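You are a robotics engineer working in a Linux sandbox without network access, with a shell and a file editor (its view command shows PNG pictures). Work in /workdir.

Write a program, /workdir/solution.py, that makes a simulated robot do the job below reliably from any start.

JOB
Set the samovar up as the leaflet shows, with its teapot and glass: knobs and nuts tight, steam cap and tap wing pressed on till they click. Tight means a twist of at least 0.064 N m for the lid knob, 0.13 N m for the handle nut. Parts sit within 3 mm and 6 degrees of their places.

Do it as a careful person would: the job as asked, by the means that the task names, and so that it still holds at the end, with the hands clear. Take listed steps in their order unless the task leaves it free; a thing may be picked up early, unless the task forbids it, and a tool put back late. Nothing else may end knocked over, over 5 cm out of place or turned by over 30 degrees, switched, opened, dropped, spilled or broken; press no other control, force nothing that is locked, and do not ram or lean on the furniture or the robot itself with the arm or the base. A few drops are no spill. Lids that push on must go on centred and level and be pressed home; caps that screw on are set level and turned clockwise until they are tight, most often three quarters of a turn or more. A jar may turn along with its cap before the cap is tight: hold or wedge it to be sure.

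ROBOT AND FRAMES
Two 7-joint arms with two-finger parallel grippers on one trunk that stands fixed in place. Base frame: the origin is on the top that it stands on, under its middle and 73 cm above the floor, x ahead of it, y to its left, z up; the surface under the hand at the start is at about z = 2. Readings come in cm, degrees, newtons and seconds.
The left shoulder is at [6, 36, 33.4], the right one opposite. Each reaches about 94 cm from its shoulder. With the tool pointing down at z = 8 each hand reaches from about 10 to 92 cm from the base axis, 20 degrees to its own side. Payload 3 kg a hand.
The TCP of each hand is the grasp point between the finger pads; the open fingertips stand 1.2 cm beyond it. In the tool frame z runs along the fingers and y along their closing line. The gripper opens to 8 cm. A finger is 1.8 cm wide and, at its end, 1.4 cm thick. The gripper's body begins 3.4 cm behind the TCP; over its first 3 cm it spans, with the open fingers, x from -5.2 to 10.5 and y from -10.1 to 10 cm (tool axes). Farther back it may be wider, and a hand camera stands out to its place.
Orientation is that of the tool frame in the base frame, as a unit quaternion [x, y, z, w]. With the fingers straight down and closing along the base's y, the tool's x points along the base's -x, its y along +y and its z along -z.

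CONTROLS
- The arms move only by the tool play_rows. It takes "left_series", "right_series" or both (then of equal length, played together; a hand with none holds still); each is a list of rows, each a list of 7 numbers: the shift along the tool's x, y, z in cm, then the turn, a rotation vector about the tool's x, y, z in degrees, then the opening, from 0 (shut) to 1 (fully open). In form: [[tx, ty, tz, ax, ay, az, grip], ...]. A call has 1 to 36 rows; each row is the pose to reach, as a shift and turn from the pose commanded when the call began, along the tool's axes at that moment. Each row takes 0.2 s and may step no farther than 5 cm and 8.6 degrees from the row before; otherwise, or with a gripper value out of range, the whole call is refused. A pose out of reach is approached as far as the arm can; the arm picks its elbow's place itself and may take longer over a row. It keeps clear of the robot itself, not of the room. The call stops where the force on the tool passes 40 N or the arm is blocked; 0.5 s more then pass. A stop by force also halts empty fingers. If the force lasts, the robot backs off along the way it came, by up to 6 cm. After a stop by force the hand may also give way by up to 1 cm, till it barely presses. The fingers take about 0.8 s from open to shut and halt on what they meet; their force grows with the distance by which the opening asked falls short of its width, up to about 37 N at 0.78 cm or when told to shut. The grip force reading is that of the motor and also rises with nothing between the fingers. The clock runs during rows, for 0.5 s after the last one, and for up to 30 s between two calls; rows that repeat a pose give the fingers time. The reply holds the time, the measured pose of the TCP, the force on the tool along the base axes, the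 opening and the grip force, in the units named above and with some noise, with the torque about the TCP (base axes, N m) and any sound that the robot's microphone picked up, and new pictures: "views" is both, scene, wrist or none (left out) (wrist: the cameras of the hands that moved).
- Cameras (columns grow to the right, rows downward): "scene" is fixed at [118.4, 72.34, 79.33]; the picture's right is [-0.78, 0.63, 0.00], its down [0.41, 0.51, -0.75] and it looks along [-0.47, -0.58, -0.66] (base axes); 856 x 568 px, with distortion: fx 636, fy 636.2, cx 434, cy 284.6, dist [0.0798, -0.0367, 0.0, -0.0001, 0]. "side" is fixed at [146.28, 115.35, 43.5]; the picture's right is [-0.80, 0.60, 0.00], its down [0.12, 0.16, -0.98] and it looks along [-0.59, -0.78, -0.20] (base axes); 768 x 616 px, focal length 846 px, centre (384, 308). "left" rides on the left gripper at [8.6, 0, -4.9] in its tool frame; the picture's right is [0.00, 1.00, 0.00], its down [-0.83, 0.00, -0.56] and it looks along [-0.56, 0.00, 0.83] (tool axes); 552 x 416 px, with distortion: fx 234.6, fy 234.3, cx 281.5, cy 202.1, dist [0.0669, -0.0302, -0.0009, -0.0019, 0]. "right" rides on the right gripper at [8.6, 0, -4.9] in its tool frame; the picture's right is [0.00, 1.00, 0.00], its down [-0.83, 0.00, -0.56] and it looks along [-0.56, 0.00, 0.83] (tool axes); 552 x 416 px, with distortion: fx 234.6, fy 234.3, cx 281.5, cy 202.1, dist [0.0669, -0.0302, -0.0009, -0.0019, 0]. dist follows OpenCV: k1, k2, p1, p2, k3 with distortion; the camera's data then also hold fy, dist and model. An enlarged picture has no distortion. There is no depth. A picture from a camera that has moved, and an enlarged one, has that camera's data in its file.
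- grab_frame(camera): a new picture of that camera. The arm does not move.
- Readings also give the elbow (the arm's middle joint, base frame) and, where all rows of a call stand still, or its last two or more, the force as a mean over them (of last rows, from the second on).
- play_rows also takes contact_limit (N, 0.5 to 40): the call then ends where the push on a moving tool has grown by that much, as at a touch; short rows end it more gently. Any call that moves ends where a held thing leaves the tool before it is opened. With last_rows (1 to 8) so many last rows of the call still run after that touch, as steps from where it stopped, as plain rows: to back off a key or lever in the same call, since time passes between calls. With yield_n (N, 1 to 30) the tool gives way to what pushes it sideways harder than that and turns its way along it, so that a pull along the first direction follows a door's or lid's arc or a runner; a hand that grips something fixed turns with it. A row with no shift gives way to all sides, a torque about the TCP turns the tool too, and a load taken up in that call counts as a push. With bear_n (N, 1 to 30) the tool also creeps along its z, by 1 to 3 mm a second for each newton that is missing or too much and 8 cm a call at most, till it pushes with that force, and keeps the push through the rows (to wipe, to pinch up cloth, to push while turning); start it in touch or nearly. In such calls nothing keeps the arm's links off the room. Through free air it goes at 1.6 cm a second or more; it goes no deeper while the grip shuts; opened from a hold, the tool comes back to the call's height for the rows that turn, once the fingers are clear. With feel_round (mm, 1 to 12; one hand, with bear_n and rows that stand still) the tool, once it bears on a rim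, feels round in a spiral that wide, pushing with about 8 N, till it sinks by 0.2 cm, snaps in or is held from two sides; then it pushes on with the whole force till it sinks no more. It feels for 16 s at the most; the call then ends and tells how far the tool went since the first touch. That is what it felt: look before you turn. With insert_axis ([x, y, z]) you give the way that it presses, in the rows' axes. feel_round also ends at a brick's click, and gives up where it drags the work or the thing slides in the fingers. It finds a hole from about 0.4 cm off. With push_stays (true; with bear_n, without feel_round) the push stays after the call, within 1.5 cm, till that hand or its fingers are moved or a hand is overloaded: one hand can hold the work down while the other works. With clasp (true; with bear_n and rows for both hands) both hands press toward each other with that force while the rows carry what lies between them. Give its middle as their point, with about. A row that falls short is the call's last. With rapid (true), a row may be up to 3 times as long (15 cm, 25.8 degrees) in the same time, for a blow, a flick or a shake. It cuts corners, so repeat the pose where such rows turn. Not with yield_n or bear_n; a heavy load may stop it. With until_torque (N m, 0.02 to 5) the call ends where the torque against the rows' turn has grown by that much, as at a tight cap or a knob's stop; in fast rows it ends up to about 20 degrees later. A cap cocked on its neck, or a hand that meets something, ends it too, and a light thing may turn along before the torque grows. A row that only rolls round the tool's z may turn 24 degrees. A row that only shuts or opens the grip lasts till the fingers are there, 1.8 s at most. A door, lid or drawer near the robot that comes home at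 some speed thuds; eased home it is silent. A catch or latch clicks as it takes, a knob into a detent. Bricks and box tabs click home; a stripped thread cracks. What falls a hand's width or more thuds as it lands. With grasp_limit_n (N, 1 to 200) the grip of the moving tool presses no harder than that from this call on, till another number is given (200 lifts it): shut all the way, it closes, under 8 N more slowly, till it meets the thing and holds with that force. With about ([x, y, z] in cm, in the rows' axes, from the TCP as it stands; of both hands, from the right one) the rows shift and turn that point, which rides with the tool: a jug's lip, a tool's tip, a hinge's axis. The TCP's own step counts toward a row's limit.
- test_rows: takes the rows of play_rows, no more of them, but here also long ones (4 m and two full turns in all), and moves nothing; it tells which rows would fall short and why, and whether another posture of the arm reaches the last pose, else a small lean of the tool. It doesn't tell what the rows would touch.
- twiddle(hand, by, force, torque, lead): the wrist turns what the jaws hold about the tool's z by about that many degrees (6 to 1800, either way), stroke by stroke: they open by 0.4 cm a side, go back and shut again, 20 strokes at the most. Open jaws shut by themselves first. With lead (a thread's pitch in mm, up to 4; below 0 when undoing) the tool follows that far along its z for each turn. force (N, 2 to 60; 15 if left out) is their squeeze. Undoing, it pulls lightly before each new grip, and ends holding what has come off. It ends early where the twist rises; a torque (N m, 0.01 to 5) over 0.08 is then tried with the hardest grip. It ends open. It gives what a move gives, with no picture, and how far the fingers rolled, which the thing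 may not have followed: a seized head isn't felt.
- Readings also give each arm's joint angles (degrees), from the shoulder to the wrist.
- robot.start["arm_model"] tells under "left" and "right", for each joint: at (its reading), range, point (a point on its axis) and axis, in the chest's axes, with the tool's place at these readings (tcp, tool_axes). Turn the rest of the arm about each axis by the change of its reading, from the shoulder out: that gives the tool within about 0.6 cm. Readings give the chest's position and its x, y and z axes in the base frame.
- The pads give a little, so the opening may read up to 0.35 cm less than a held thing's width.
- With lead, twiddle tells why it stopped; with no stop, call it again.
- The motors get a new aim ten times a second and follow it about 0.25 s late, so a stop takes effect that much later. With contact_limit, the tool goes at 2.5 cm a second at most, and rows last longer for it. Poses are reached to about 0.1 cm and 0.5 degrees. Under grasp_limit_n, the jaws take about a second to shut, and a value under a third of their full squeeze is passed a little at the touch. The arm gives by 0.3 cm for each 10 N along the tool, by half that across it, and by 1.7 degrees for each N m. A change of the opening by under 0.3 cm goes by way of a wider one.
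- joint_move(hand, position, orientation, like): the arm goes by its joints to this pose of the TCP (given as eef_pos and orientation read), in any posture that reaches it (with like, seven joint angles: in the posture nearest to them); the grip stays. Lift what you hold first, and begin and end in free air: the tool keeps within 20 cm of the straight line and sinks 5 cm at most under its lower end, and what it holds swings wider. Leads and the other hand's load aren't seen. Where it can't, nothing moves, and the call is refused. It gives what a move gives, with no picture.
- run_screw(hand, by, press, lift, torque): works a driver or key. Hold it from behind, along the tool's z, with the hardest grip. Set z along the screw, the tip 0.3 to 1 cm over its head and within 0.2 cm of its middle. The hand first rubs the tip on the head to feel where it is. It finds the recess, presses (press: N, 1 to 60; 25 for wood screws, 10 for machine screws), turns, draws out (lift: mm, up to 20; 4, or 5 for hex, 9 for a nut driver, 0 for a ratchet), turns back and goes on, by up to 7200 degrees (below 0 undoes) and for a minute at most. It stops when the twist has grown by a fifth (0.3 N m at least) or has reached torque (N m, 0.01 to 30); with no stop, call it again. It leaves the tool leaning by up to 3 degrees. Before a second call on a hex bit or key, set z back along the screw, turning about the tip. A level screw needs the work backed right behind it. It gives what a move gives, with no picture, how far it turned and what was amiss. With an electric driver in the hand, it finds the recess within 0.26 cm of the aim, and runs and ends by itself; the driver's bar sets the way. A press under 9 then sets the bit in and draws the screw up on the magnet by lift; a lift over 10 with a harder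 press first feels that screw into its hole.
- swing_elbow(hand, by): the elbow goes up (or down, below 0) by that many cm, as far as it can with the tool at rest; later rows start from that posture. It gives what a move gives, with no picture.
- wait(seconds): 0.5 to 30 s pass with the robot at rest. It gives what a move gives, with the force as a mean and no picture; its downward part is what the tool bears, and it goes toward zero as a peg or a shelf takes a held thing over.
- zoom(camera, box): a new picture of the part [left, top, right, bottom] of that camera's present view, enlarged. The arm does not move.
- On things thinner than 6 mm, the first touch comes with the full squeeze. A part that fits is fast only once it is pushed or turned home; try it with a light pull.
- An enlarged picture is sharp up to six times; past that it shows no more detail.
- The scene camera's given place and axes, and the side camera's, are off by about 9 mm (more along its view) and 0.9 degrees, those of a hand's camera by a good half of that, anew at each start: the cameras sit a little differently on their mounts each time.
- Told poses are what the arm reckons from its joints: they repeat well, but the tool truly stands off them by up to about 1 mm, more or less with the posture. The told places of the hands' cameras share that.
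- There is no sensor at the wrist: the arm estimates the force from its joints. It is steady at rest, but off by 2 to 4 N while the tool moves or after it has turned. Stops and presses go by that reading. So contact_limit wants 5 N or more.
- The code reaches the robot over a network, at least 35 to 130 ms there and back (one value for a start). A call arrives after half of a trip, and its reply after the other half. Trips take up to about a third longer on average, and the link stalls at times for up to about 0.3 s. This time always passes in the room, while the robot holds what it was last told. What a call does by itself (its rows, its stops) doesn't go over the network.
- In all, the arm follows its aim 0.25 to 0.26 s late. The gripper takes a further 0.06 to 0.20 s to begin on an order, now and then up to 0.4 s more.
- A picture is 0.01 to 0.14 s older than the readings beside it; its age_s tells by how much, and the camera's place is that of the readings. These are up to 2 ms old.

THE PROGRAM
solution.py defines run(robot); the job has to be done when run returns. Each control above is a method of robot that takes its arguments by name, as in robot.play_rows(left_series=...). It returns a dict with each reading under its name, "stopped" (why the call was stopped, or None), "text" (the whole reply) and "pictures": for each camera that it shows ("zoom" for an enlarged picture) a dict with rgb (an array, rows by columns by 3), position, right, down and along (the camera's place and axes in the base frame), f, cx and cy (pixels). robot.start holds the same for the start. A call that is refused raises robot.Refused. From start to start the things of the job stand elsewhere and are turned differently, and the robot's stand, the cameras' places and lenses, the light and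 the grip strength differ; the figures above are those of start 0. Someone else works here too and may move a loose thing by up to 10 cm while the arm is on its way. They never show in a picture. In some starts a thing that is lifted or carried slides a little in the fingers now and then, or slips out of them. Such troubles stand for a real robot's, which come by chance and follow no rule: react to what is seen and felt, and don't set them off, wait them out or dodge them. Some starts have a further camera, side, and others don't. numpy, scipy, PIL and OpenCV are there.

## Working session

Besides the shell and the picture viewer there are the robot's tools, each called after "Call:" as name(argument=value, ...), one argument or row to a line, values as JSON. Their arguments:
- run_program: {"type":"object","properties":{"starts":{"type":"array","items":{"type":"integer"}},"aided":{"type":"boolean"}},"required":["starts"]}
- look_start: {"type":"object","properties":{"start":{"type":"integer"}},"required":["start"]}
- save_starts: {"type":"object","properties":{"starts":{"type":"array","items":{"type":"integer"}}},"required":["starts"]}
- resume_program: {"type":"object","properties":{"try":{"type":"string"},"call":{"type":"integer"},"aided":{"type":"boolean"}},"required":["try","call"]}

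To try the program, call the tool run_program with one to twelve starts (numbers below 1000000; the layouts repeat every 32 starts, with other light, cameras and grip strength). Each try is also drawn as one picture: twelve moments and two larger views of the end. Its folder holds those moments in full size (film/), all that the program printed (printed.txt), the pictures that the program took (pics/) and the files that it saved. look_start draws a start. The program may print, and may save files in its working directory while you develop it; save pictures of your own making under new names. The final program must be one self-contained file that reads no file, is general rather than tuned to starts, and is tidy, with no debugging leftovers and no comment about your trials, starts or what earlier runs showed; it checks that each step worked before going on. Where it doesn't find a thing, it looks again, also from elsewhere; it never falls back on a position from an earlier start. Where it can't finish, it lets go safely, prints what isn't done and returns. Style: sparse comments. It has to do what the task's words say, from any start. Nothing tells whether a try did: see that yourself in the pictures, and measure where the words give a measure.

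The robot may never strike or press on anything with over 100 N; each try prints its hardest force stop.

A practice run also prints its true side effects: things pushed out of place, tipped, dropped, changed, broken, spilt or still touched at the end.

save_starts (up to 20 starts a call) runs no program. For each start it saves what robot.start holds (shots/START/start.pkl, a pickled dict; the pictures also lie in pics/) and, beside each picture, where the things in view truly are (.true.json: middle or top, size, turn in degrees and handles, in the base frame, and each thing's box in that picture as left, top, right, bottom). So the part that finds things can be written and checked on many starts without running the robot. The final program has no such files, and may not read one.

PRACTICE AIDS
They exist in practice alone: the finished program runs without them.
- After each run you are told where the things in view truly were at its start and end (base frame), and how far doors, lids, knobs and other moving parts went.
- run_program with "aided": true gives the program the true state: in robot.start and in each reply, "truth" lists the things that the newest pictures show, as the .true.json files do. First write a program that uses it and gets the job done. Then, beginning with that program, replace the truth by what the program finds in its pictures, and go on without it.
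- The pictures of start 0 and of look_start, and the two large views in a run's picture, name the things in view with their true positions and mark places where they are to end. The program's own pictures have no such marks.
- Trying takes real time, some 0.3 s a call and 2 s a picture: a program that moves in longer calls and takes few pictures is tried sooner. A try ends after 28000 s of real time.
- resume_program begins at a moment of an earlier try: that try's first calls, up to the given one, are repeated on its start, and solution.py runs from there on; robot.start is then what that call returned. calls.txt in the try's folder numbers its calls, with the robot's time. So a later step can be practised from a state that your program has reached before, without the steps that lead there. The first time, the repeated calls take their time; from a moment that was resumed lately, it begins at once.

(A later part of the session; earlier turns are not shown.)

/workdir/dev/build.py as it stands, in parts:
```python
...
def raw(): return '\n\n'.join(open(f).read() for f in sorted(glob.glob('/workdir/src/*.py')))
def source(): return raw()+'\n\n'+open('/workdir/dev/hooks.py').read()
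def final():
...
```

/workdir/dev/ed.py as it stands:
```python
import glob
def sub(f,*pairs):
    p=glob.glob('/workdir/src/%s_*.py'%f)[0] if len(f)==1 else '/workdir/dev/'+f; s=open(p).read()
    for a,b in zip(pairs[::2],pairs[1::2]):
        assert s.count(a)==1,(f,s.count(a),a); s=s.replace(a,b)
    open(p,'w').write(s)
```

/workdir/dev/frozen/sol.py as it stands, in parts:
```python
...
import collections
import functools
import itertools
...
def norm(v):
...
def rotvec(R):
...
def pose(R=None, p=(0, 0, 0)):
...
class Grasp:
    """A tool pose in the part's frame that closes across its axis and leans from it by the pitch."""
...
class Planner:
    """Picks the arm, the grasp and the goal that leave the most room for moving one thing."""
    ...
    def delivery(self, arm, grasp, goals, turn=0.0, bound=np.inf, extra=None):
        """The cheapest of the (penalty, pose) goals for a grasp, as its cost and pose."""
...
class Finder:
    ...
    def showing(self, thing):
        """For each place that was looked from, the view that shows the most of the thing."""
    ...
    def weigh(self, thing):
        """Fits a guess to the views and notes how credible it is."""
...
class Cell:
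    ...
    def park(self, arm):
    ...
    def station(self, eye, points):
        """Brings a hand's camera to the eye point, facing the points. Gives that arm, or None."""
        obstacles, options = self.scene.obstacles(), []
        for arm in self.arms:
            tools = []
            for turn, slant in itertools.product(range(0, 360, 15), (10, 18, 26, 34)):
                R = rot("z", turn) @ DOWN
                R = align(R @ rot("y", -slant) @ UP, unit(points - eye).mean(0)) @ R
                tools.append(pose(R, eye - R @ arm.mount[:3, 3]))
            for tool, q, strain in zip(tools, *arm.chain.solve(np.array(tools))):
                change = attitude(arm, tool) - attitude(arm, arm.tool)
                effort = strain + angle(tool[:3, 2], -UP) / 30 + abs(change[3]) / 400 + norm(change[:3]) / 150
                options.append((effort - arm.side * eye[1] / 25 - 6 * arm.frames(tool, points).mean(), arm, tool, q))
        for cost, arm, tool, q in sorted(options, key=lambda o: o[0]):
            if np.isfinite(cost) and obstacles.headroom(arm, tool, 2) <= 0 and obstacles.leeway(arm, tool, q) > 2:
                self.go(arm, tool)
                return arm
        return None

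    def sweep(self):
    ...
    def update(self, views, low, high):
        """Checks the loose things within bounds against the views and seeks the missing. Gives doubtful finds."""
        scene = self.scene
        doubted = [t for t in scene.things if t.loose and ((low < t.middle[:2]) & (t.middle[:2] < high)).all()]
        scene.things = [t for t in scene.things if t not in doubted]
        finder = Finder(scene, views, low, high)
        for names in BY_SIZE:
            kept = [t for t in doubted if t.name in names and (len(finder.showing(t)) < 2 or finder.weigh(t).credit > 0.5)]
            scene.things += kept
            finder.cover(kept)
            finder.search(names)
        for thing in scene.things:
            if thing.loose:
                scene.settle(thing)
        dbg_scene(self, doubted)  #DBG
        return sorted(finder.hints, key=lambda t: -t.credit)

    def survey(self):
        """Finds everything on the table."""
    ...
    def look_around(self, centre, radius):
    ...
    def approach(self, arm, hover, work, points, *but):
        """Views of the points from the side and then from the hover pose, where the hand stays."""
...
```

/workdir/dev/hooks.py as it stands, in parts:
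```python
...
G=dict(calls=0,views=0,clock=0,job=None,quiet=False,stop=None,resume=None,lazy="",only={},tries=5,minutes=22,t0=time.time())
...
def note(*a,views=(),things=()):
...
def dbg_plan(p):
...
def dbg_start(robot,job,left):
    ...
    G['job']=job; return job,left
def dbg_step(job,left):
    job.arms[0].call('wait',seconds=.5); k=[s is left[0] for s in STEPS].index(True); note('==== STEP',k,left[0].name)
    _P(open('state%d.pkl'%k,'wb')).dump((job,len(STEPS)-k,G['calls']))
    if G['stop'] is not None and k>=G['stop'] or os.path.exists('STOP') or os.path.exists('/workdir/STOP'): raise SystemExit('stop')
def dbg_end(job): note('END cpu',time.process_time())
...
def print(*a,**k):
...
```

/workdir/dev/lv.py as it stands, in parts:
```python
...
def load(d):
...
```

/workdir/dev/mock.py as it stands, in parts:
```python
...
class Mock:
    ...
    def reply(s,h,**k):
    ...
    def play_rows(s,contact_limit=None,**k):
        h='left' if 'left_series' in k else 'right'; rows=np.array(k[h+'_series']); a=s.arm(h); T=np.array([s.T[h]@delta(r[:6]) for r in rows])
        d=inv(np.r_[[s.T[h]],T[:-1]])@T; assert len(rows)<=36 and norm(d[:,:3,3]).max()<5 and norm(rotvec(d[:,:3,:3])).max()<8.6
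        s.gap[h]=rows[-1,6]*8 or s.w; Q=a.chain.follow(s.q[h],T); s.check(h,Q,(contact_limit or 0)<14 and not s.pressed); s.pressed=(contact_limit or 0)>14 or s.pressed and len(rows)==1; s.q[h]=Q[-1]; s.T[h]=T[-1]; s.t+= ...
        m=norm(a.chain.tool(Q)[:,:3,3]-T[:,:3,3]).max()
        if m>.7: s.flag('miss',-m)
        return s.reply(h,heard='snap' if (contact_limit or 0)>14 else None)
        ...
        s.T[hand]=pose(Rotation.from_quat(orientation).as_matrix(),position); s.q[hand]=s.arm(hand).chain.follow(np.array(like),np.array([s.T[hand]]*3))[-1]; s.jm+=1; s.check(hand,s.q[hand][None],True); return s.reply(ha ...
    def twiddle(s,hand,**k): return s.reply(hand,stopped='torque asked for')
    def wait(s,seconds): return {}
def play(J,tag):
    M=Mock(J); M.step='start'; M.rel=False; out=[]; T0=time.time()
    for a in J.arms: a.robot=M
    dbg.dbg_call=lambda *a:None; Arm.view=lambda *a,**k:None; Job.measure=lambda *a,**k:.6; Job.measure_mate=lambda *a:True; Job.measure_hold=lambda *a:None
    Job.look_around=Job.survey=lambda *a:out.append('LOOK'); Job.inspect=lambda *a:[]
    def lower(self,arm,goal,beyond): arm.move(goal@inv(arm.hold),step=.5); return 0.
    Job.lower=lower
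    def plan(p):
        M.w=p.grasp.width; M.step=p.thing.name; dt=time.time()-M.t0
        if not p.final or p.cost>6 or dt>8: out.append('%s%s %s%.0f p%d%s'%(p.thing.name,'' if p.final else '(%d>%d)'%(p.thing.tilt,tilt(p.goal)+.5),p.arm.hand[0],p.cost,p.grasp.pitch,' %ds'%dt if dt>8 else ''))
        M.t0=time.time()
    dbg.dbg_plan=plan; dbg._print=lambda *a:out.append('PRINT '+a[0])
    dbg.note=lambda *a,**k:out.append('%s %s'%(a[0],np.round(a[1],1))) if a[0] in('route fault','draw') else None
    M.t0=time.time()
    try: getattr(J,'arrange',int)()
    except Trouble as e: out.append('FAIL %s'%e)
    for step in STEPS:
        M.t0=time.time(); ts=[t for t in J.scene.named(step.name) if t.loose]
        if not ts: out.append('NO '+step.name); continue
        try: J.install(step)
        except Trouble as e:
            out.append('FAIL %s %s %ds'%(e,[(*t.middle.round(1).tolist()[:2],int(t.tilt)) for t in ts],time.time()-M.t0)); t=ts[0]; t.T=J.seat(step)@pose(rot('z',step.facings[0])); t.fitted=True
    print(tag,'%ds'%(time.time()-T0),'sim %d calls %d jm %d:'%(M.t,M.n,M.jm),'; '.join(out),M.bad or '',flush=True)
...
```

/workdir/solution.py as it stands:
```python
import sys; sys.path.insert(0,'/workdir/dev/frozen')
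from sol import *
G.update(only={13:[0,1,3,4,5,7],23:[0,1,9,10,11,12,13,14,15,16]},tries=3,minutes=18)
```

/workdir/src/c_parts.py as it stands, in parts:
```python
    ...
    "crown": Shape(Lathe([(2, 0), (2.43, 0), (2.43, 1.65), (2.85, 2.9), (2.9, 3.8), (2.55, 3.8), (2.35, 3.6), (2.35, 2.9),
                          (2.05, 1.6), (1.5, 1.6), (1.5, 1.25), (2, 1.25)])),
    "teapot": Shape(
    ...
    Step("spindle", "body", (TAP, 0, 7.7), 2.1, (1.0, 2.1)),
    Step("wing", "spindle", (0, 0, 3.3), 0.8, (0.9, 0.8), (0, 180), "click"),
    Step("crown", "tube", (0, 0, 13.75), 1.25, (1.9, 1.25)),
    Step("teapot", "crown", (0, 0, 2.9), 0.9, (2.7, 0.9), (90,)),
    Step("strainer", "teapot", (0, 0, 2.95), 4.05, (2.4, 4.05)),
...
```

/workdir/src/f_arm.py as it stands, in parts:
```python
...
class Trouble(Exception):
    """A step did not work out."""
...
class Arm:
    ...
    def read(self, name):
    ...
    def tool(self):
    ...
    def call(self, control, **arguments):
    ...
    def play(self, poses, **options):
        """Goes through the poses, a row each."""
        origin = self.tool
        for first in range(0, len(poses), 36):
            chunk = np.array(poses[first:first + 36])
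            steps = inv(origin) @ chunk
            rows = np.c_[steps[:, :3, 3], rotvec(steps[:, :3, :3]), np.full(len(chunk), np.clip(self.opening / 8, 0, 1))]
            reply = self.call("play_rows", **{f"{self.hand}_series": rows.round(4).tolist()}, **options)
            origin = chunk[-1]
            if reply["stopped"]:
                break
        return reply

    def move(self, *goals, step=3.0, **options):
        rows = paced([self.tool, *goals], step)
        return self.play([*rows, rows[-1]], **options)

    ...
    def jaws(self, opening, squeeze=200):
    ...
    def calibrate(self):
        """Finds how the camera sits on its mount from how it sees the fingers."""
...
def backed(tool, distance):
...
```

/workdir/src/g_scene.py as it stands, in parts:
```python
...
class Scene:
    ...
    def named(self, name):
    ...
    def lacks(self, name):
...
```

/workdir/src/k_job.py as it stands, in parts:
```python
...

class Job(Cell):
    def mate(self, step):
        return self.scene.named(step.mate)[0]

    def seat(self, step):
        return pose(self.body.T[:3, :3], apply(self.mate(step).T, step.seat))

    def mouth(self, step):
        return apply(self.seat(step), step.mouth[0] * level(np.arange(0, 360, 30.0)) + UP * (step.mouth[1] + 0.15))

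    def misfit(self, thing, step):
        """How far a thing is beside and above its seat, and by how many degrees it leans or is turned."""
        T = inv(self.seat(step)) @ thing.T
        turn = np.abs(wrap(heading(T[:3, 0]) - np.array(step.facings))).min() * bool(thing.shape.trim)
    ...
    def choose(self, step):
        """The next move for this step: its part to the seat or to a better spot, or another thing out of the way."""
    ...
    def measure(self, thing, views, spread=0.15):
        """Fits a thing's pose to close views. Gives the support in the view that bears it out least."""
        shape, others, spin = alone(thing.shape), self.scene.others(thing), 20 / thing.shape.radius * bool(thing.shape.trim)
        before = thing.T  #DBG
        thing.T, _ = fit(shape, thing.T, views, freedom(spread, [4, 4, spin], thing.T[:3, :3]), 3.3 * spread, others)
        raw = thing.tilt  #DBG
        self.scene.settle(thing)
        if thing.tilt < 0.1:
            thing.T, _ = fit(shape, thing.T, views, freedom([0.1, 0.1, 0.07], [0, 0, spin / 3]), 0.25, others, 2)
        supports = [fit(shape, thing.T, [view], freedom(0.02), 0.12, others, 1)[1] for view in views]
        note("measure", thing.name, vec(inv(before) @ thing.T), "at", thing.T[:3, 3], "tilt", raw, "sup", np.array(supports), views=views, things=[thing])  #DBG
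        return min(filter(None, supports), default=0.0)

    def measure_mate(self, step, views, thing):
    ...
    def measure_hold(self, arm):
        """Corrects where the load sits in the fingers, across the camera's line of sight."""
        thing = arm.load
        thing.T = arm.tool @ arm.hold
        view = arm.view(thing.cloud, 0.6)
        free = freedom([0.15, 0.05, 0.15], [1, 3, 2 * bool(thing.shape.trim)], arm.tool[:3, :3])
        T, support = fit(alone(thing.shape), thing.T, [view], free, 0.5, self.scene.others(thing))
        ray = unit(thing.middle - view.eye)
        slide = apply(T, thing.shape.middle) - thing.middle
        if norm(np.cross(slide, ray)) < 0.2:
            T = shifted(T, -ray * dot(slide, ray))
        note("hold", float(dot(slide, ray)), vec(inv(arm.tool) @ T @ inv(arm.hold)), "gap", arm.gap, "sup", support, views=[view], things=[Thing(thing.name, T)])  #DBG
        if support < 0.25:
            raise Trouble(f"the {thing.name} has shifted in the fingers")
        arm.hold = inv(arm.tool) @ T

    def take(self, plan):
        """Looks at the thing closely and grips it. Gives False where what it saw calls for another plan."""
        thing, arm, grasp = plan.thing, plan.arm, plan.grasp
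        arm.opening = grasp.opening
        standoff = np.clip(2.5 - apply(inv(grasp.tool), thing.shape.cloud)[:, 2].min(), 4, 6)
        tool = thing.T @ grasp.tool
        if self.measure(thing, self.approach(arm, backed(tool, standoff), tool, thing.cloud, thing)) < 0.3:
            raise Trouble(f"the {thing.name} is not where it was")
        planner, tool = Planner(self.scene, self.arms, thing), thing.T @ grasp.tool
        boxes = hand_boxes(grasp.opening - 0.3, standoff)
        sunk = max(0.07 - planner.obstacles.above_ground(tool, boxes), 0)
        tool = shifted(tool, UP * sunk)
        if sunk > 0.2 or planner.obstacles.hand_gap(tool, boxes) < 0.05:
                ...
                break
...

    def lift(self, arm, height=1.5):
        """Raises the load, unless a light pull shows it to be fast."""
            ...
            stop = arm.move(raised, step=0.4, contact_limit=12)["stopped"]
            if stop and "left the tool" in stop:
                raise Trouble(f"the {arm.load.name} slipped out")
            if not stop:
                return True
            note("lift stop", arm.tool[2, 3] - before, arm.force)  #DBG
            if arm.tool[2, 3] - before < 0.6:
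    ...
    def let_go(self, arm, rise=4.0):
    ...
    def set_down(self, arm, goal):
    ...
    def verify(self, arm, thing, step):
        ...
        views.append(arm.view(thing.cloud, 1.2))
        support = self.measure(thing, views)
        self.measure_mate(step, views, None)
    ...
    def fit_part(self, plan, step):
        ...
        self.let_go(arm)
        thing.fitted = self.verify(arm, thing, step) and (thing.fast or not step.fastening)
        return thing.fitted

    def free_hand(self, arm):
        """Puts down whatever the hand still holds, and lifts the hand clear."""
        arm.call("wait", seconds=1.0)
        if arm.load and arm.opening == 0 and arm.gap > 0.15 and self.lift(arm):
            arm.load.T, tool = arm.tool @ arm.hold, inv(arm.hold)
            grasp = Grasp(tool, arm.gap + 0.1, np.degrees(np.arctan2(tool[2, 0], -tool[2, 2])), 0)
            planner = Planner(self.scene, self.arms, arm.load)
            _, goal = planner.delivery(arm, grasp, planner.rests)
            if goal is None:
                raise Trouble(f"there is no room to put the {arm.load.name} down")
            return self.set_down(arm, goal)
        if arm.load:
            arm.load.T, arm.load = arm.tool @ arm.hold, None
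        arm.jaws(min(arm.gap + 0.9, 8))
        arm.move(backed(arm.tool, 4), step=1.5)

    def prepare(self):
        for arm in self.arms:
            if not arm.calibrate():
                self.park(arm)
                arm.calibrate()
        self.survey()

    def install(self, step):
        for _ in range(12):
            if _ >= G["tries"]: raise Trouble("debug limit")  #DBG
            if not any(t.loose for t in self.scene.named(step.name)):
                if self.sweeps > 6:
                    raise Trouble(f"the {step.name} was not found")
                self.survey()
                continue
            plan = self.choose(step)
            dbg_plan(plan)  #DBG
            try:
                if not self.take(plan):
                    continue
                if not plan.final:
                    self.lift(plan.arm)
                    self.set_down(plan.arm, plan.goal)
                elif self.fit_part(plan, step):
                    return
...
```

Call:
run_program(
  starts=[13,23],
)

```text
start 13: the program crashed; ended at 186 s after 140 calls; force stops 0; side effects: samovar knob1 is still touched; picture: runs/024_start13/film.png
truly, at the start (base frame, cm): samovar body middle [64.0, 0.2, 10.4], turned 92.0 degrees; fire tube middle [76.6, -20.8, 10.3], turned 73.0 degrees; samovar lid middle [60.8, -27.9, 4.2], turned 90.0 degrees; handle grip middle [49.1, -14.5, 4.0], turned 134.0 degrees; handle grip middle [64.2, -37.3, 4.8], turned -13.0 degrees; samovar crown middle [57.7, 23.5, 4.7], turned -90.0 degrees; tap spindle middle [48.3, 18.0, 4.1], turned 42.0 degrees; small teapot middle [59.9, 32.8, 6.3], turned 10.0 degrees; tea strainer middle [84.6, 29.0, 5.0], turned 42.0 degrees; small teapot lid middle [73.8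, 43.3, 3.6], turned -135.0 degrees; glass holder middle [85.3, 38.5, 4.6], turned -37.0 degrees; waisted tea glass middle [83.0, 6.0, 5.6], turned 14.0 degrees; lid knob middle [73.3, -44.8, 3.2], turned 36.0 degrees; handle nut middle [68.0, -14.4, 2.9], turned 63.0 degrees; lid knob middle [77.3, -33.1, 4.0], turned 145.0 degrees; handle nut middle [62.1, -16.9, 2.9], turned 48.0 degrees
truly, at the end (base frame, cm): samovar body middle [64.0, 0.2, 10.4], turned 92.0 degrees; fire tube middle [58.9, 0.1, 15.3], turned 75.0 degrees; samovar lid middle [59.0, 0.0, 19.2], turned 93.0 degrees; handle grip middle [49.1, -14.5, 4.0], turned 134.0 degrees; handle grip middle [64.2, -37.3, 4.8], turned -13.0 degrees; samovar crown middle [57.7, 23.5, 4.7], turned -90.0 degrees; tap spindle middle [48.3, 18.0, 4.1], turned 42.0 degrees; small teapot middle [59.9, 32.8, 6.3], turned 10.0 degrees; tea strainer middle [84.6, 29.0, 5.0], turned 42.0 degrees; small teapot lid middle [73.8, 43.3, 3.6], turned -135.0 degrees; glass holder middle [85.3, 38.5, 4.6], turned -37.0 degrees; waisted tea glass middle [83.0, 6.0, 5.6], turned 14.0 degrees; lid knob middle [73.3, -44.8, 3.2], turned 36.0 degrees; handle nut middle [68.0, -14.4, 2.9], turned 63.0 degrees; lid knob middle [59.2, -4.6, 20.5], turned 148.0 degrees; handle nut middle [62.1, -16.9, 2.9], turned 48.0 degrees
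Traceback (most recent call last):
  File "/workdir/dev/frozen/sol.py", line 1886, in run
    job.install(left[0])
    ~~~~~~~~~~~^^^^^^^^^
  File "/workdir/dev/frozen/sol.py", line 1866, in install
    elif self.fit_part(plan, step):
         ~~~~~~~~~~~~~^^^^^^^^^^^^
  File "/workdir/dev/frozen/sol.py", line 1822, in fit_part
    thing.fast = self.tighten(arm, step)
                 ~~~~~~~~~~~~^^^^^^^^^^^
  File "/workdir/dev/frozen/sol.py", line 1792, in tighten
    arm.stroke(turn, backed(home, pitch * max(length - thing.screwed, 0) / 360) @ pose(rot("z", low)))
    ~~~~~~~~~~^^^^^^^^^^^^^^^^^^^^^^^^^^^^^^^^^^^^^^^^^^^^^^^^^^^^^^^^^^^^^^^^^^^^^^^^^^^^^^^^^^^^^^^^
  File "/workdir/dev/frozen/sol.py", line 715, in stroke
    legs = [(0, turn, 0)] * (turn > 0) + [(turn, heading(step[:3, 0]), self.opening / 8)]
           ~~~~~~~~~~~~~~~^~~~~~~~~~~~
TypeError: can't multiply sequence by non-int of type 'numpy.bool'

start 23: the program ran to its end; ended at 468 s after 332 calls; force stops 0; side effects: none; picture: runs/024_start23/film.png
truly, at the start (base frame, cm): samovar body middle [67.0, 5.3, 10.4], turned 90.0 degrees; fire tube middle [82.6, -38.2, 9.5], turned -165.0 degrees; samovar lid middle [54.4, -20.3, 4.2], turned -119.0 degrees; handle grip middle [77.7, -9.2, 4.0], turned 49.0 degrees; handle grip middle [58.7, -32.1, 4.8], turned -175.0 degrees; samovar crown middle [48.0, 9.5, 3.9], turned 18.0 degrees; tap spindle middle [88.5, 29.2, 4.1], turned 176.0 degrees; small teapot middle [59.4, 35.9, 6.3], turned 60.0 degrees; tea strainer middle [86.0, 9.7, 4.2], turned 63.0 degrees; small teapot lid middle [85.3, 19.9, 3.6], turned 133.0 degrees; glass holder middle [77.2, 34.6, 4.6], turned 165.0 degrees; waisted tea glass middle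 [47.2, 25.1, 5.6], turned -67.0 degrees; lid knob middle [68.1, -13.3, 4.0], turned 27.0 degrees; handle nut middle [69.9, -39.9, 2.9], turned 29.0 degrees; lid knob middle [49.4, -9.3, 3.2], turned -7.0 degrees; handle nut middle [75.9, -39.5, 2.9], turned 90.0 degrees
truly, at the end (base frame, cm): samovar body middle [67.0, 5.3, 10.4], turned 90.0 degrees; fire tube middle [62.0, 5.3, 15.3], turned -165.0 degrees; samovar lid middle [61.9, 5.3, 19.2], turned 90.0 degrees; handle grip middle [77.7, -9.2, 4.0], turned 49.0 degrees; handle grip middle [58.7, -32.1, 4.8], turned -175.0 degrees; samovar crown middle [61.9, 5.3, 23.3], turned 18.0 degrees; tap spindle middle [72.0, 5.3, 11.8], turned 34.0 degrees; small teapot middle [58.8, 39.3, 6.3], turned 20.0 degrees; tea strainer middle [86.0, 9.7, 4.2], turned 63.0 degrees; small teapot lid middle [85.3, 19.9, 3.6], turned 133.0 degrees; glass holder middle [77.2, 34.6, 4.6], turned 165.0 degrees; waisted tea glass middle [47.2, 25.1, 5.6], turned -67.0 degrees; lid knob middle [68.1, -13.3, 4.0], turned 27.0 degrees; handle nut middle [69.9, -39.9, 2.9], turned 29.0 degrees; lid knob middle [49.4, -9.3, 3.2], turned -7.0 degrees; handle nut middle [75.9, -39.5, 2.9], turned 90.0 degrees
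the teapot is not where it was; looking again
the teapot does not go onto the crown; looking again
the teapot does not go onto the crown; looking again
Stopped: debug limit. Not done: teapot, strainer, potlid, holder, glass.
```

```bash
cd /workdir; sed -n '/STEP 9/,$p' runs/024_start23/log.txt | cut -c1-230 | grep -v joint_move
```

```text
122|155 ==== STEP 9 spindle
122|155 PLAN spindle seat left cost 4.32 pitch -24 w 1.90 yaw 0 -140 cpu 37
131|173 measure spindle [0.03 0.09 0.01 -0.00 0.00 -0.00] at [88.53 29.19 2.01] tilt 0.56 sup [0.65 0.59] v54,55
134|178 took [-0.03 0.01 0.01 0.33 -0.01 0.42] sunk 0 gap -0.12 f [0.00 0.90 -1.60]
142|190 mate body [-0.04 0.02 0.02] -0.19 sup 0.52 v56,57
143|190 hold 0.08 [-0.02 0.01 0.00 0.25 0.67 -0.00] gap 1.78 sup 0.66 v58
146|198 lower [-0.01 0.00 0.07 -0.15 -0.03 -0.20] f [-2.60 0.30 1.10] gap 1.78 True
151|202 measure spindle [0.02 -0.00 0.01 -0.00 -0.00 0.00] at [71.95 5.23 9.70] tilt 1.53 sup [0.61 0.64] v59,60
151|202 mate body [0.01 0.01 -0.03] 0.07 sup 0.39 v59,60
151|202 VERIFY spindle [0.03 0.04 0.00]
152|204 ==== STEP 10 wing
152|204 PLAN wing seat left cost 0.86 pitch -6 w 3.10 yaw -178 -180 cpu 40
158|211 measure wing [-0.06 0.08 0.06 0.00 -0.00 -0.12] at [68.98 50.65 2.06] tilt 0.54 sup [0.53 0.48] v61,62
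161|216 took [-0.02 0.04 -0.04 -0.19 0.15 -0.18] sunk 0 gap 0.05 f [1.60 -1.50 0.60]
168|227 mate spindle [0.00 0.04 -0.03] 0.00 sup 0.56 v63,64
169|227 hold -0.13 [-0.01 -0.02 -0.01 -0.10 0.18 -0.21] gap 3.15 sup 0.54 v65
172|232   ! play_rows [71.97 5.27 15.85] snap stopped in row 11 (left hand): the force on the tool changed by as much as was asked; the commanded pose now lies on the row's line, as far along as the tool got 
172|232 lower [-0.00 0.01 0.09 -0.16 0.04 -0.20] f [-0.60 -0.80 -0.30] gap 3.15 True
177|236 measure wing [0.02 0.02 0.10 0.00 -0.00 -0.20] at [71.97 5.29 13.08] tilt 0.63 sup [0.47 0.52] v66,67
177|236 mate spindle [-0.01 0.01 -0.06] 0.00 sup 0.57 v66,67
177|236 VERIFY wing [0.02 0.16 0.40]
178|238 ==== STEP 11 crown
178|238 PLAN crown seat left cost 1.50 pitch 6 w 5.80 yaw -19 -20 cpu 42
182|246 measure crown [0.03 0.00 -0.02 -0.00 -0.00 -0.00] at [48.05 9.47 1.98] tilt 0.23 sup [0.56 0.54] v68,69
185|251 took [-0.03 -0.08 0.02 -0.04 0.29 -0.28] sunk 0 gap -0.10 f [1.20 -0.10 0.50]
192|261 mate tube [0.13 -0.03 0.04] -0.00 sup 0.61 v70,71
193|261 hold 0.04 [0.01 0.00 0.01 0.10 0.03 -0.00] gap 5.70 sup 0.57 v72
196|266 lower [-0.01 -0.03 -0.12 0.01 0.06 -0.13] f [0.50 1.60 2.90] gap 5.70 False
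201|271 measure crown [-0.07 -0.01 -0.14 0.00 0.00 -0.00] at [61.97 5.33 21.38] tilt 0.25 sup [0.60 0.56] v73,74
201|271 mate tube [0.03 0.02 -0.01] -0.00 sup 0.42 v73,74
201|271 VERIFY crown [0.11 -0.13 0.00]
202|272 ==== STEP 12 teapot
202|272 PLAN teapot seat left cost 0.57 pitch 0 w 5.20 yaw -19 9 cpu 43
206|276 measure teapot [0.02 -0.17 0.01 0.00 0.00 0.28] at [59.56 35.86 2.81] tilt 2.10 sup [0.05 0.05] v75,76
206|276 PRINT the teapot is not where it was; looking again
217|296 SCENE teapot 67 (67,33) LACKS [] cpu 46.05
217|296 PLAN teapot seat left cost 0.60 pitch 0 w 5.20 yaw 24 59 cpu 46
221|301 measure teapot [0.13 -0.05 -0.01 -0.00 -0.00 -0.43] at [66.67 32.93 2.79] tilt 0.37 sup [0.44 0.49] v81,82
224|307 took [0.06 -0.04 -0.03 -0.29 -0.30 -0.01] sunk 0 gap -0.06 f [0.30 0.00 1.30]
229|314 mate crown [-0.04 0.06 0.01] -0.00 sup 0.55 v83,84
230|314 hold -0.04 [-0.02 0.00 -0.00 -0.04 0.25 0.05] gap 5.14 sup 0.55 v85
233|319 lower [0.03 0.00 0.26 -0.00 0.02 -0.23] f [0.90 0.70 0.60] gap 5.14 True
234|320 lower [0.03 0.00 0.26 -0.00 0.02 -0.23] f [-0.40 -0.60 0.60] gap 5.14 True
239|326 mate crown [0.00 0.04 -0.04] -0.00 sup 0.55 v86,87
240|326 hold -0.04 [-0.00 0.00 0.00 0.01 0.05 -0.08] gap 5.14 sup 0.56 v88
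243|331 lower [-0.02 -0.08 0.32 -0.08 0.02 -0.14] f [-0.30 0.00 0.20] gap 5.14 True
244|333 lower [0.01 -0.03 0.32 -0.08 0.02 -0.14] f [-0.40 -1.10 0.50] gap 5.14 True
249|338 mate crown [0.01 -0.02 0.01] -0.00 sup 0.56 v89,90
250|338 hold -0.04 [-0.01 -0.00 0.00 -0.01 0.11 0.06] gap 5.14 sup 0.56 v91
253|343 lower [0.00 0.01 0.32 -0.02 0.11 -0.11] f [0.80 0.10 1.90] gap 5.14 True
254|345 lower [0.01 0.01 0.32 -0.02 0.11 0.40] f [-0.20 0.00 0.10] gap 5.14 True
255|347 PRINT the teapot does not go onto the crown; looking again
260|358 lower [0.08 -0.04 -0.04 -0.26 -0.22 -0.35] f [0.80 0.80 -0.30] gap 5.14 False
273|380 SCENE  LACKS [] cpu 48.83
273|380 PLAN teapot seat left cost 0.64 pitch 0 w 5.20 yaw 10 69 cpu 49
280|388 measure teapot [0.06 -0.00 -0.02 -0.00 0.00 -0.06] at [59.04 39.32 2.78] tilt 0.65 sup [0.44 0.52] v96,97
283|393 took [0.02 -0.07 -0.01 0.45 0.15 -0.05] sunk 0 gap -0.09 f [-0.20 -0.10 0.50]
288|400 mate crown [-0.04 0.04 -0.00] -0.00 sup 0.54 v98,99
289|400 hold -0.05 [-0.02 -0.01 0.00 -0.47 0.39 0.69] gap 5.11 sup 0.54 v100
292|405 lower [-0.03 -0.08 0.33 -0.11 0.00 0.06] f [0.30 0.20 -0.40] gap 5.11 True
293|407 lower [-0.01 -0.06 0.33 -0.09 0.16 0.06] f [0.00 -0.30 -0.60] gap 5.11 True
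298|413 mate crown [0.03 -0.06 0.02] -0.00 sup 0.55 v101,102
299|413 hold -0.03 [-0.01 0.00 -0.00 -0.09 0.04 0.12] gap 5.07 sup 0.54 v103
302|418 lower [-0.05 0.04 0.29 -0.08 0.11 0.10] f [0.20 0.80 -0.20] gap 5.07 True
303|419 lower [-0.04 0.01 0.29 0.08 0.08 0.10] f [0.40 0.00 0.60] gap 5.07 True
308|425 mate crown [-0.02 0.03 0.00] -0.00 sup 0.55 v104,105
309|425 hold -0.03 [-0.01 0.00 0.00 -0.01 0.12 0.02] gap 5.07 sup 0.54 v106
312|430 lower [-0.04 0.02 0.29 -0.03 0.22 -0.08] f [0.10 0.20 1.20] gap 5.07 True
313|431 lower [-0.03 0.01 0.29 -0.05 0.06 -0.08] f [-0.60 0.10 -0.40] gap 5.07 True
314|434 PRINT the teapot does not go onto the crown; looking again
319|444 lower [0.01 -0.02 -0.06 -0.13 0.33 -0.01] f [1.10 0.70 2.30] gap 5.07 False
329|462 SCENE  LACKS [] cpu 51.46
329|462 PRINT Stopped: debug limit. Not done: teapot, strainer, potlid, holder, glass.
332|467 END cpu 51.53
```

```bash
cd /workdir/dev; cat > /tmp/e2.py <<'EOF'
from ed import sub
sub('c','(0, 0, 3.3), 0.8, (0.9, 0.8)','(0, 0, 3.38), 0.8, (0.9, 0.8)','(0, 0, 13.75), 1.25, (1.9, 1.25)','(0, 0, 13.6), 1.4, (1.9, 1.4)','(0, 0, 2.9), 0.9, (2.7, 0.9)','(0, 0, 3.2), 0.6, (2.7, 0.6)',
 '(2.05, 1.6), (1.5, 1.6), (1.5, 1.25), (2, 1.25)','(2.05, 1.6), (1.5, 1.6), (1.5, 1.4), (2, 1.4)')
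sub('f','[(0, turn, 0)] * (turn > 0)','[(0, turn, 0)] * bool(turn)',
'''            origin = chunk[-1]
            if reply["stopped"]:
''','''            origin = chunk[-1]
            if self.load and self.opening == 0 and (self.gap < 0.1 or "left the tool" in str(reply["stopped"])):
                self.lose(chunk[max(self.nearest(chunk) - 4, 0)])
            if reply["stopped"]:
''','''    def move(self, *goals''','''    def nearest(self, poses):
        return np.abs(poses - self.tool).sum((1, 2)).argmin()

    def lose(self, tool):
        """Notes that the load has most likely fallen from this pose."""
        thing, self.load = self.load, None
        thing.T, thing.credit = tool @ self.hold, 0.0
        thing.T[2, 3] = MAT
        raise Trouble(f"the {thing.name} slipped out of the fingers")

    def move(self, *goals''','''        if stop and "left the tool" in stop:
            raise Trouble(f"something slipped out of the {self.hand} hand")
        reached = np.abs(trail - self.tool).sum((1, 2)).argmin()
        self.move(*trail[reached::-1][:8], step=1.5)
''','''        self.move(*trail[self.nearest(trail)::-1][:8], step=1.5)
''')
sub('j','(len(finder.showing(t)) < 2 or finder.weigh(t).credit > 0.5)]','(finder.weigh(t) if len(finder.showing(t)) > 1 else t).credit > 0.47]',
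'''                self.go(arm, tool)
                return arm
        return None
''','''                with contextlib.suppress(Trouble):
                    self.go(arm, tool)
                    return arm
                break
        return None
''')
sub('a','import functools','import contextlib\nimport functools')
sub('k','''            if stop and "left the tool" in stop:
                raise Trouble(f"the {arm.load.name} slipped out")
            if not stop:
''','''            if not stop:
''','''            if stop and "left the tool" in stop:
                raise Trouble(f"the {arm.load.name} slipped out")
            above =''','''            above =''',
'''Gives the support in the view that bears it out least."""''','''Gives whether each view bears it out."""''',
'''        return min(filter(None, supports), default=0.0)
''','''        thing.credit = float(min(filter(None, supports), default=0.0) > 0.27)
        return thing.credit > 0
''','if self.measure(thing, self.approach(arm, backed(tool, standoff), tool, thing.cloud, thing)) < 0.3:','if not self.measure(thing, self.approach(arm, backed(tool, standoff), tool, thing.cloud, thing)):',
'support = self.measure(thing, views)','seen = self.measure(thing, views)','''        if support < 0.25:
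            raise Trouble(f"the {step.name} is not on''','''        if not seen:
            raise Trouble(f"the {step.name} is not on''')
s=open('/workdir/src/k_job.py').read()
a=s.index('    def free_hand')
s=s[:a]+'''    def free_hand(self, arm):
        """Puts down whatever the hand still holds, and lifts the hand clear."""
        if arm.load and arm.opening == 0 and self.lift(arm):
            arm.load.T, tool = arm.tool @ arm.hold, inv(arm.hold)
            grasp = Grasp(tool, arm.gap + 0.1, np.degrees(np.arctan2(tool[2, 0], -tool[2, 2])), 0)
            planner = Planner(self.scene, self.arms, arm.load)
            _, goal = planner.delivery(arm, grasp, planner.rests)
            self.set_down(arm, self.origin if goal is None else goal)
        elif arm.load:
            self.let_go(arm)
        else:
            arm.jaws(min(arm.gap + 0.9, 8))
            arm.move(backed(arm.tool, 4), step=1.5)

    def prepare(self):
        for arm in self.arms:
            if not arm.calibrate():
                self.park(arm)
                arm.calibrate()

    def regain(self, step):
        """Frees the hand and looks again after a failed move, and makes sure that the step's part is known."""
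        if self.failed:
            self.free_hand(self.failed.arm)
            self.look_around(self.failed.thing.middle, 15)
            self.surveyed &= not self.scene.lacks(self.failed.thing.name)
            self.failed = None
        while not (self.surveyed and any(t.loose for t in self.scene.named(step.name))):
            if self.sweeps > 6:
                raise Trouble(f"the {step.name} was not found")
            self.survey()
            self.surveyed = self.sweeps > 1 or not any(map(self.scene.lacks, SHAPES))

    def carry_out(self, plan, step):
        """Gives whether the step's part is now in its place."""
        self.failed, self.origin = plan, plan.thing.T
        poses = [(plan.arm.hand, T @ plan.grasp.tool) for T in (plan.thing.T, plan.goal)]
        self.scene.mishaps.append(poses[0])
        if self.take(plan):
            self.scene.mishaps[-1] = poses[1]
            if plan.final:
                self.fit_part(plan, step)
            else:
                self.lift(plan.arm)
                self.set_down(plan.arm, plan.goal)
            if plan.thing.fitted or not plan.final:
                self.scene.mishaps.pop()
        self.failed = None
        return plan.thing.fitted

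    def install(self, step):
        for _ in range(14):
            if _ >= G["tries"]: raise Trouble("debug limit")  #DBG
            try:
                self.regain(step)
                dbg_step(self, step)  #DBG
                if self.carry_out(self.choose(step), step):
                    return
            except Trouble as trouble:
                print(f"{trouble}; looking again")
                self.surveyed &= bool(self.failed) and not isinstance(trouble, Moved)
        raise Trouble(f"the {step.name} could not be fitted")


def run(robot):
    cv2.setNumThreads(1)
    job, left = Job(robot), list(STEPS)
    job, left = dbg_start(robot, job, left)  #DBG
    try:
        if not job.sweeps:  #DBG
            job.prepare()
        while left:
            job.install(left[0])
            left.pop(0)
    except Trouble as trouble:
        print(f"Stopped: {trouble}. Not done: {', '.join(step.name for step in left)}.")
    for arm in sorted(job.arms, key=lambda arm: not arm.load):
        with contextlib.suppress(Trouble):
            if arm.load:
                job.free_hand(arm)
            job.park(arm)
    dbg_end(job)  #DBG
'''
s=s.replace('''class Job(Cell):
''','''class Job(Cell):
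    def __init__(self, robot):
        super().__init__(robot)
        self.surveyed, self.failed, self.origin = False, None, None

''').replace('''        self.failed, self.origin = plan, plan.thing.T
''','''        self.failed, self.origin = plan, plan.thing.T
        dbg_plan(plan)  #DBG
''').replace('''not step.fastening)
        return thing.fitted
''','''not step.fastening)
''')
open('/workdir/src/k_job.py','w').write(s)
sub('hooks.py','''def dbg_step(job,left):
    job.arms[0].call('wait',seconds=.5); k=[s is left[0] for s in STEPS].index(True); note('==== STEP',k,left[0].name)
''','''def dbg_step(job,step):
    k=[s is step for s in STEPS].index(True)
    if G.get('k')==k or G['quiet']: return
    G['k']=k; job.arms[0].call('wait',seconds=.5); note('==== STEP',k,step.name)
''')
sub('mock.py',"norm(rotvec(d[:,:3,:3])).max()<8.6","((norm(rotvec(d[:,:3,:3]))<8.6)|(norm(rotvec(d[:,:3,:3]))<24)&(norm(d[:,:3,3])<.01)).all()","stopped='torque asked for')","stopped='torque asked for',**{'fingers rolled':30})","M=Mock(J);","M=Mock(J); J.surveyed=True; J.sweeps=7;")
EOF
PYTHONPATH=. python /tmp/e2.py; python mock.py 23 & python mock.py 21; wait
```

```text
23 49s sim 686 calls 383 jm 35: strainer(0>0) l7 p-37; route fault 1.0 
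21 55s sim 734 calls 435 jm 64: route fault 0.2; knob(0>0) r10 p45; wing l8 p-24; holder(0>0) l9 p7; holder l6 p-24 
```

```bash
cd /workdir/dev; python build.py 'only={13:[0,1,3,4,5,7],8:[0,1,11,12,13,14,15,16]}' tries=3 minutes=18
```

```text
(no output)
```

Call:
run_program(
  starts=[13,8],
)

```text
start 13: the program ran to its end; ended at 519 s after 277 calls; force stops 0; side effects: none; picture: runs/025_start13/film.png
truly, at the start (base frame, cm): samovar body middle [64.0, 0.2, 10.4], turned 92.0 degrees; fire tube middle [76.6, -20.8, 10.3], turned 73.0 degrees; samovar lid middle [60.8, -27.9, 4.2], turned 90.0 degrees; handle grip middle [49.1, -14.5, 4.0], turned 134.0 degrees; handle grip middle [64.2, -37.3, 4.8], turned -13.0 degrees; samovar crown middle [57.7, 23.5, 4.7], turned -90.0 degrees; tap spindle middle [48.3, 18.0, 4.1], turned 42.0 degrees; small teapot middle [59.9, 32.8, 6.3], turned 10.0 degrees; tea strainer middle [84.6, 29.0, 5.0], turned 42.0 degrees; small teapot lid middle [73.8, 43.3, 3.6], turned -135.0 degrees; glass holder middle [85.3, 38.5, 4.6], turned -37.0 degrees; waisted tea glass middle [83.0, 6.0, 5.6], turned 14.0 degrees; lid knob middle [73.3, -44.8, 3.2], turned 36.0 degrees; handle nut middle [68.0, -14.4, 2.9], turned 63.0 degrees; lid knob middle [77.3, -33.1, 4.0], turned 145.0 degrees; handle nut middle [62.1, -16.9, 2.9], turned 48.0 degrees
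truly, at the end (base frame, cm): samovar body middle [64.0, 0.2, 10.4], turned 92.0 degrees; fire tube middle [58.9, 0.0, 15.3], turned 75.0 degrees; samovar lid middle [59.1, 0.1, 19.2], turned 94.0 degrees; handle grip middle [49.1, -14.5, 4.0], turned 134.0 degrees; handle grip middle [59.3, -10.1, 15.8], turned -141.0 degrees; samovar crown middle [57.7, 23.5, 4.7], turned -90.0 degrees; tap spindle middle [48.3, 18.0, 4.1], turned 42.0 degrees; small teapot middle [59.9, 32.8, 6.3], turned 10.0 degrees; tea strainer middle [84.6, 29.0, 5.0], turned 42.0 degrees; small teapot lid middle [73.8, 43.3, 3.6], turned -135.0 degrees; glass holder middle [85.3, 38.5, 4.6], turned -37.0 degrees; waisted tea glass middle [83.0, 6.0, 5.6], turned 14.0 degrees; lid knob middle [58.7, 4.6, 20.2], turned 20.0 degrees; handle nut middle [68.0, -14.4, 2.9], turned 63.0 degrees; lid knob middle [59.4, -4.5, 20.2], turned 151.0 degrees; handle nut middle [59.3, -10.2, 18.7], turned 38.0 degrees

start 8: the program ran to its end; ended at 588 s after 399 calls; force stops 0; side effects: none; picture: runs/025_start8/film.png
truly, at the start (base frame, cm): samovar body middle [70.4, 1.8, 10.4], turned -180.0 degrees; fire tube middle [75.8, -47.3, 9.5], turned -10.0 degrees; samovar lid middle [67.1, -27.5, 4.2], turned -8.0 degrees; handle grip middle [50.5, -12.4, 4.0], turned -26.0 degrees; handle grip middle [58.1, -36.5, 4.8], turned -78.0 degrees; samovar crown middle [49.7, -3.1, 3.9], turned -66.0 degrees; tap spindle middle [86.9, 33.8, 4.1], turned 103.0 degrees; small teapot middle [58.7, 33.4, 6.3], turned 164.0 degrees; tea strainer middle [66.5, 23.3, 5.0], turned -90.0 degrees; small teapot lid middle [73.5, 29.5, 4.4], turned -90.0 degrees; glass holder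 middle [73.0, 49.4, 3.8], turned -169.0 degrees; waisted tea glass middle [56.8, 20.9, 6.4], turned 169.0 degrees; lid knob middle [72.8, -14.3, 3.2], turned -112.0 degrees; handle nut middle [87.9, -27.1, 2.9], turned -54.0 degrees; lid knob middle [86.3, -12.5, 3.2], turned 57.0 degrees; handle nut middle [82.9, -30.6, 3.7], turned 104.0 degrees
truly, at the end (base frame, cm): samovar body middle [70.4, 1.8, 10.4], turned -180.0 degrees; fire tube middle [70.4, -3.2, 15.3], turned -10.0 degrees; samovar lid middle [70.4, -3.2, 19.2], turned 180.0 degrees; handle grip middle [50.5, -12.4, 4.0], turned -26.0 degrees; handle grip middle [58.1, -36.5, 4.8], turned -78.0 degrees; samovar crown middle [70.3, -3.2, 23.3], turned -66.0 degrees; tap spindle middle [86.9, 33.8, 4.1], turned 103.0 degrees; small teapot middle [70.3, -3.2, 28.1], turned 180.0 degrees; tea strainer middle [70.2, -3.2, 29.8], turned -91.0 degrees; small teapot lid middle [70.2, -3.3, 32.9], turned -90.0 degrees; glass holder middle [63.5, 10.8, 4.4], turned 180.0 degrees; waisted tea glass middle [56.9, 23.3, 6.4], turned -122.0 degrees; lid knob middle [72.8, -14.3, 3.2], turned -112.0 degrees; handle nut middle [87.9, -27.1, 2.9], turned -54.0 degrees; lid knob middle [86.3, -12.5, 3.2], turned 57.0 degrees; handle nut middle [82.9, -30.6, 3.7], turned 104.0 degrees
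the glass does not go onto the holder; looking again
the glass does not go onto the holder; looking again
the glass does not go onto the holder; looking again
Stopped: debug limit. Not done: glass.
```

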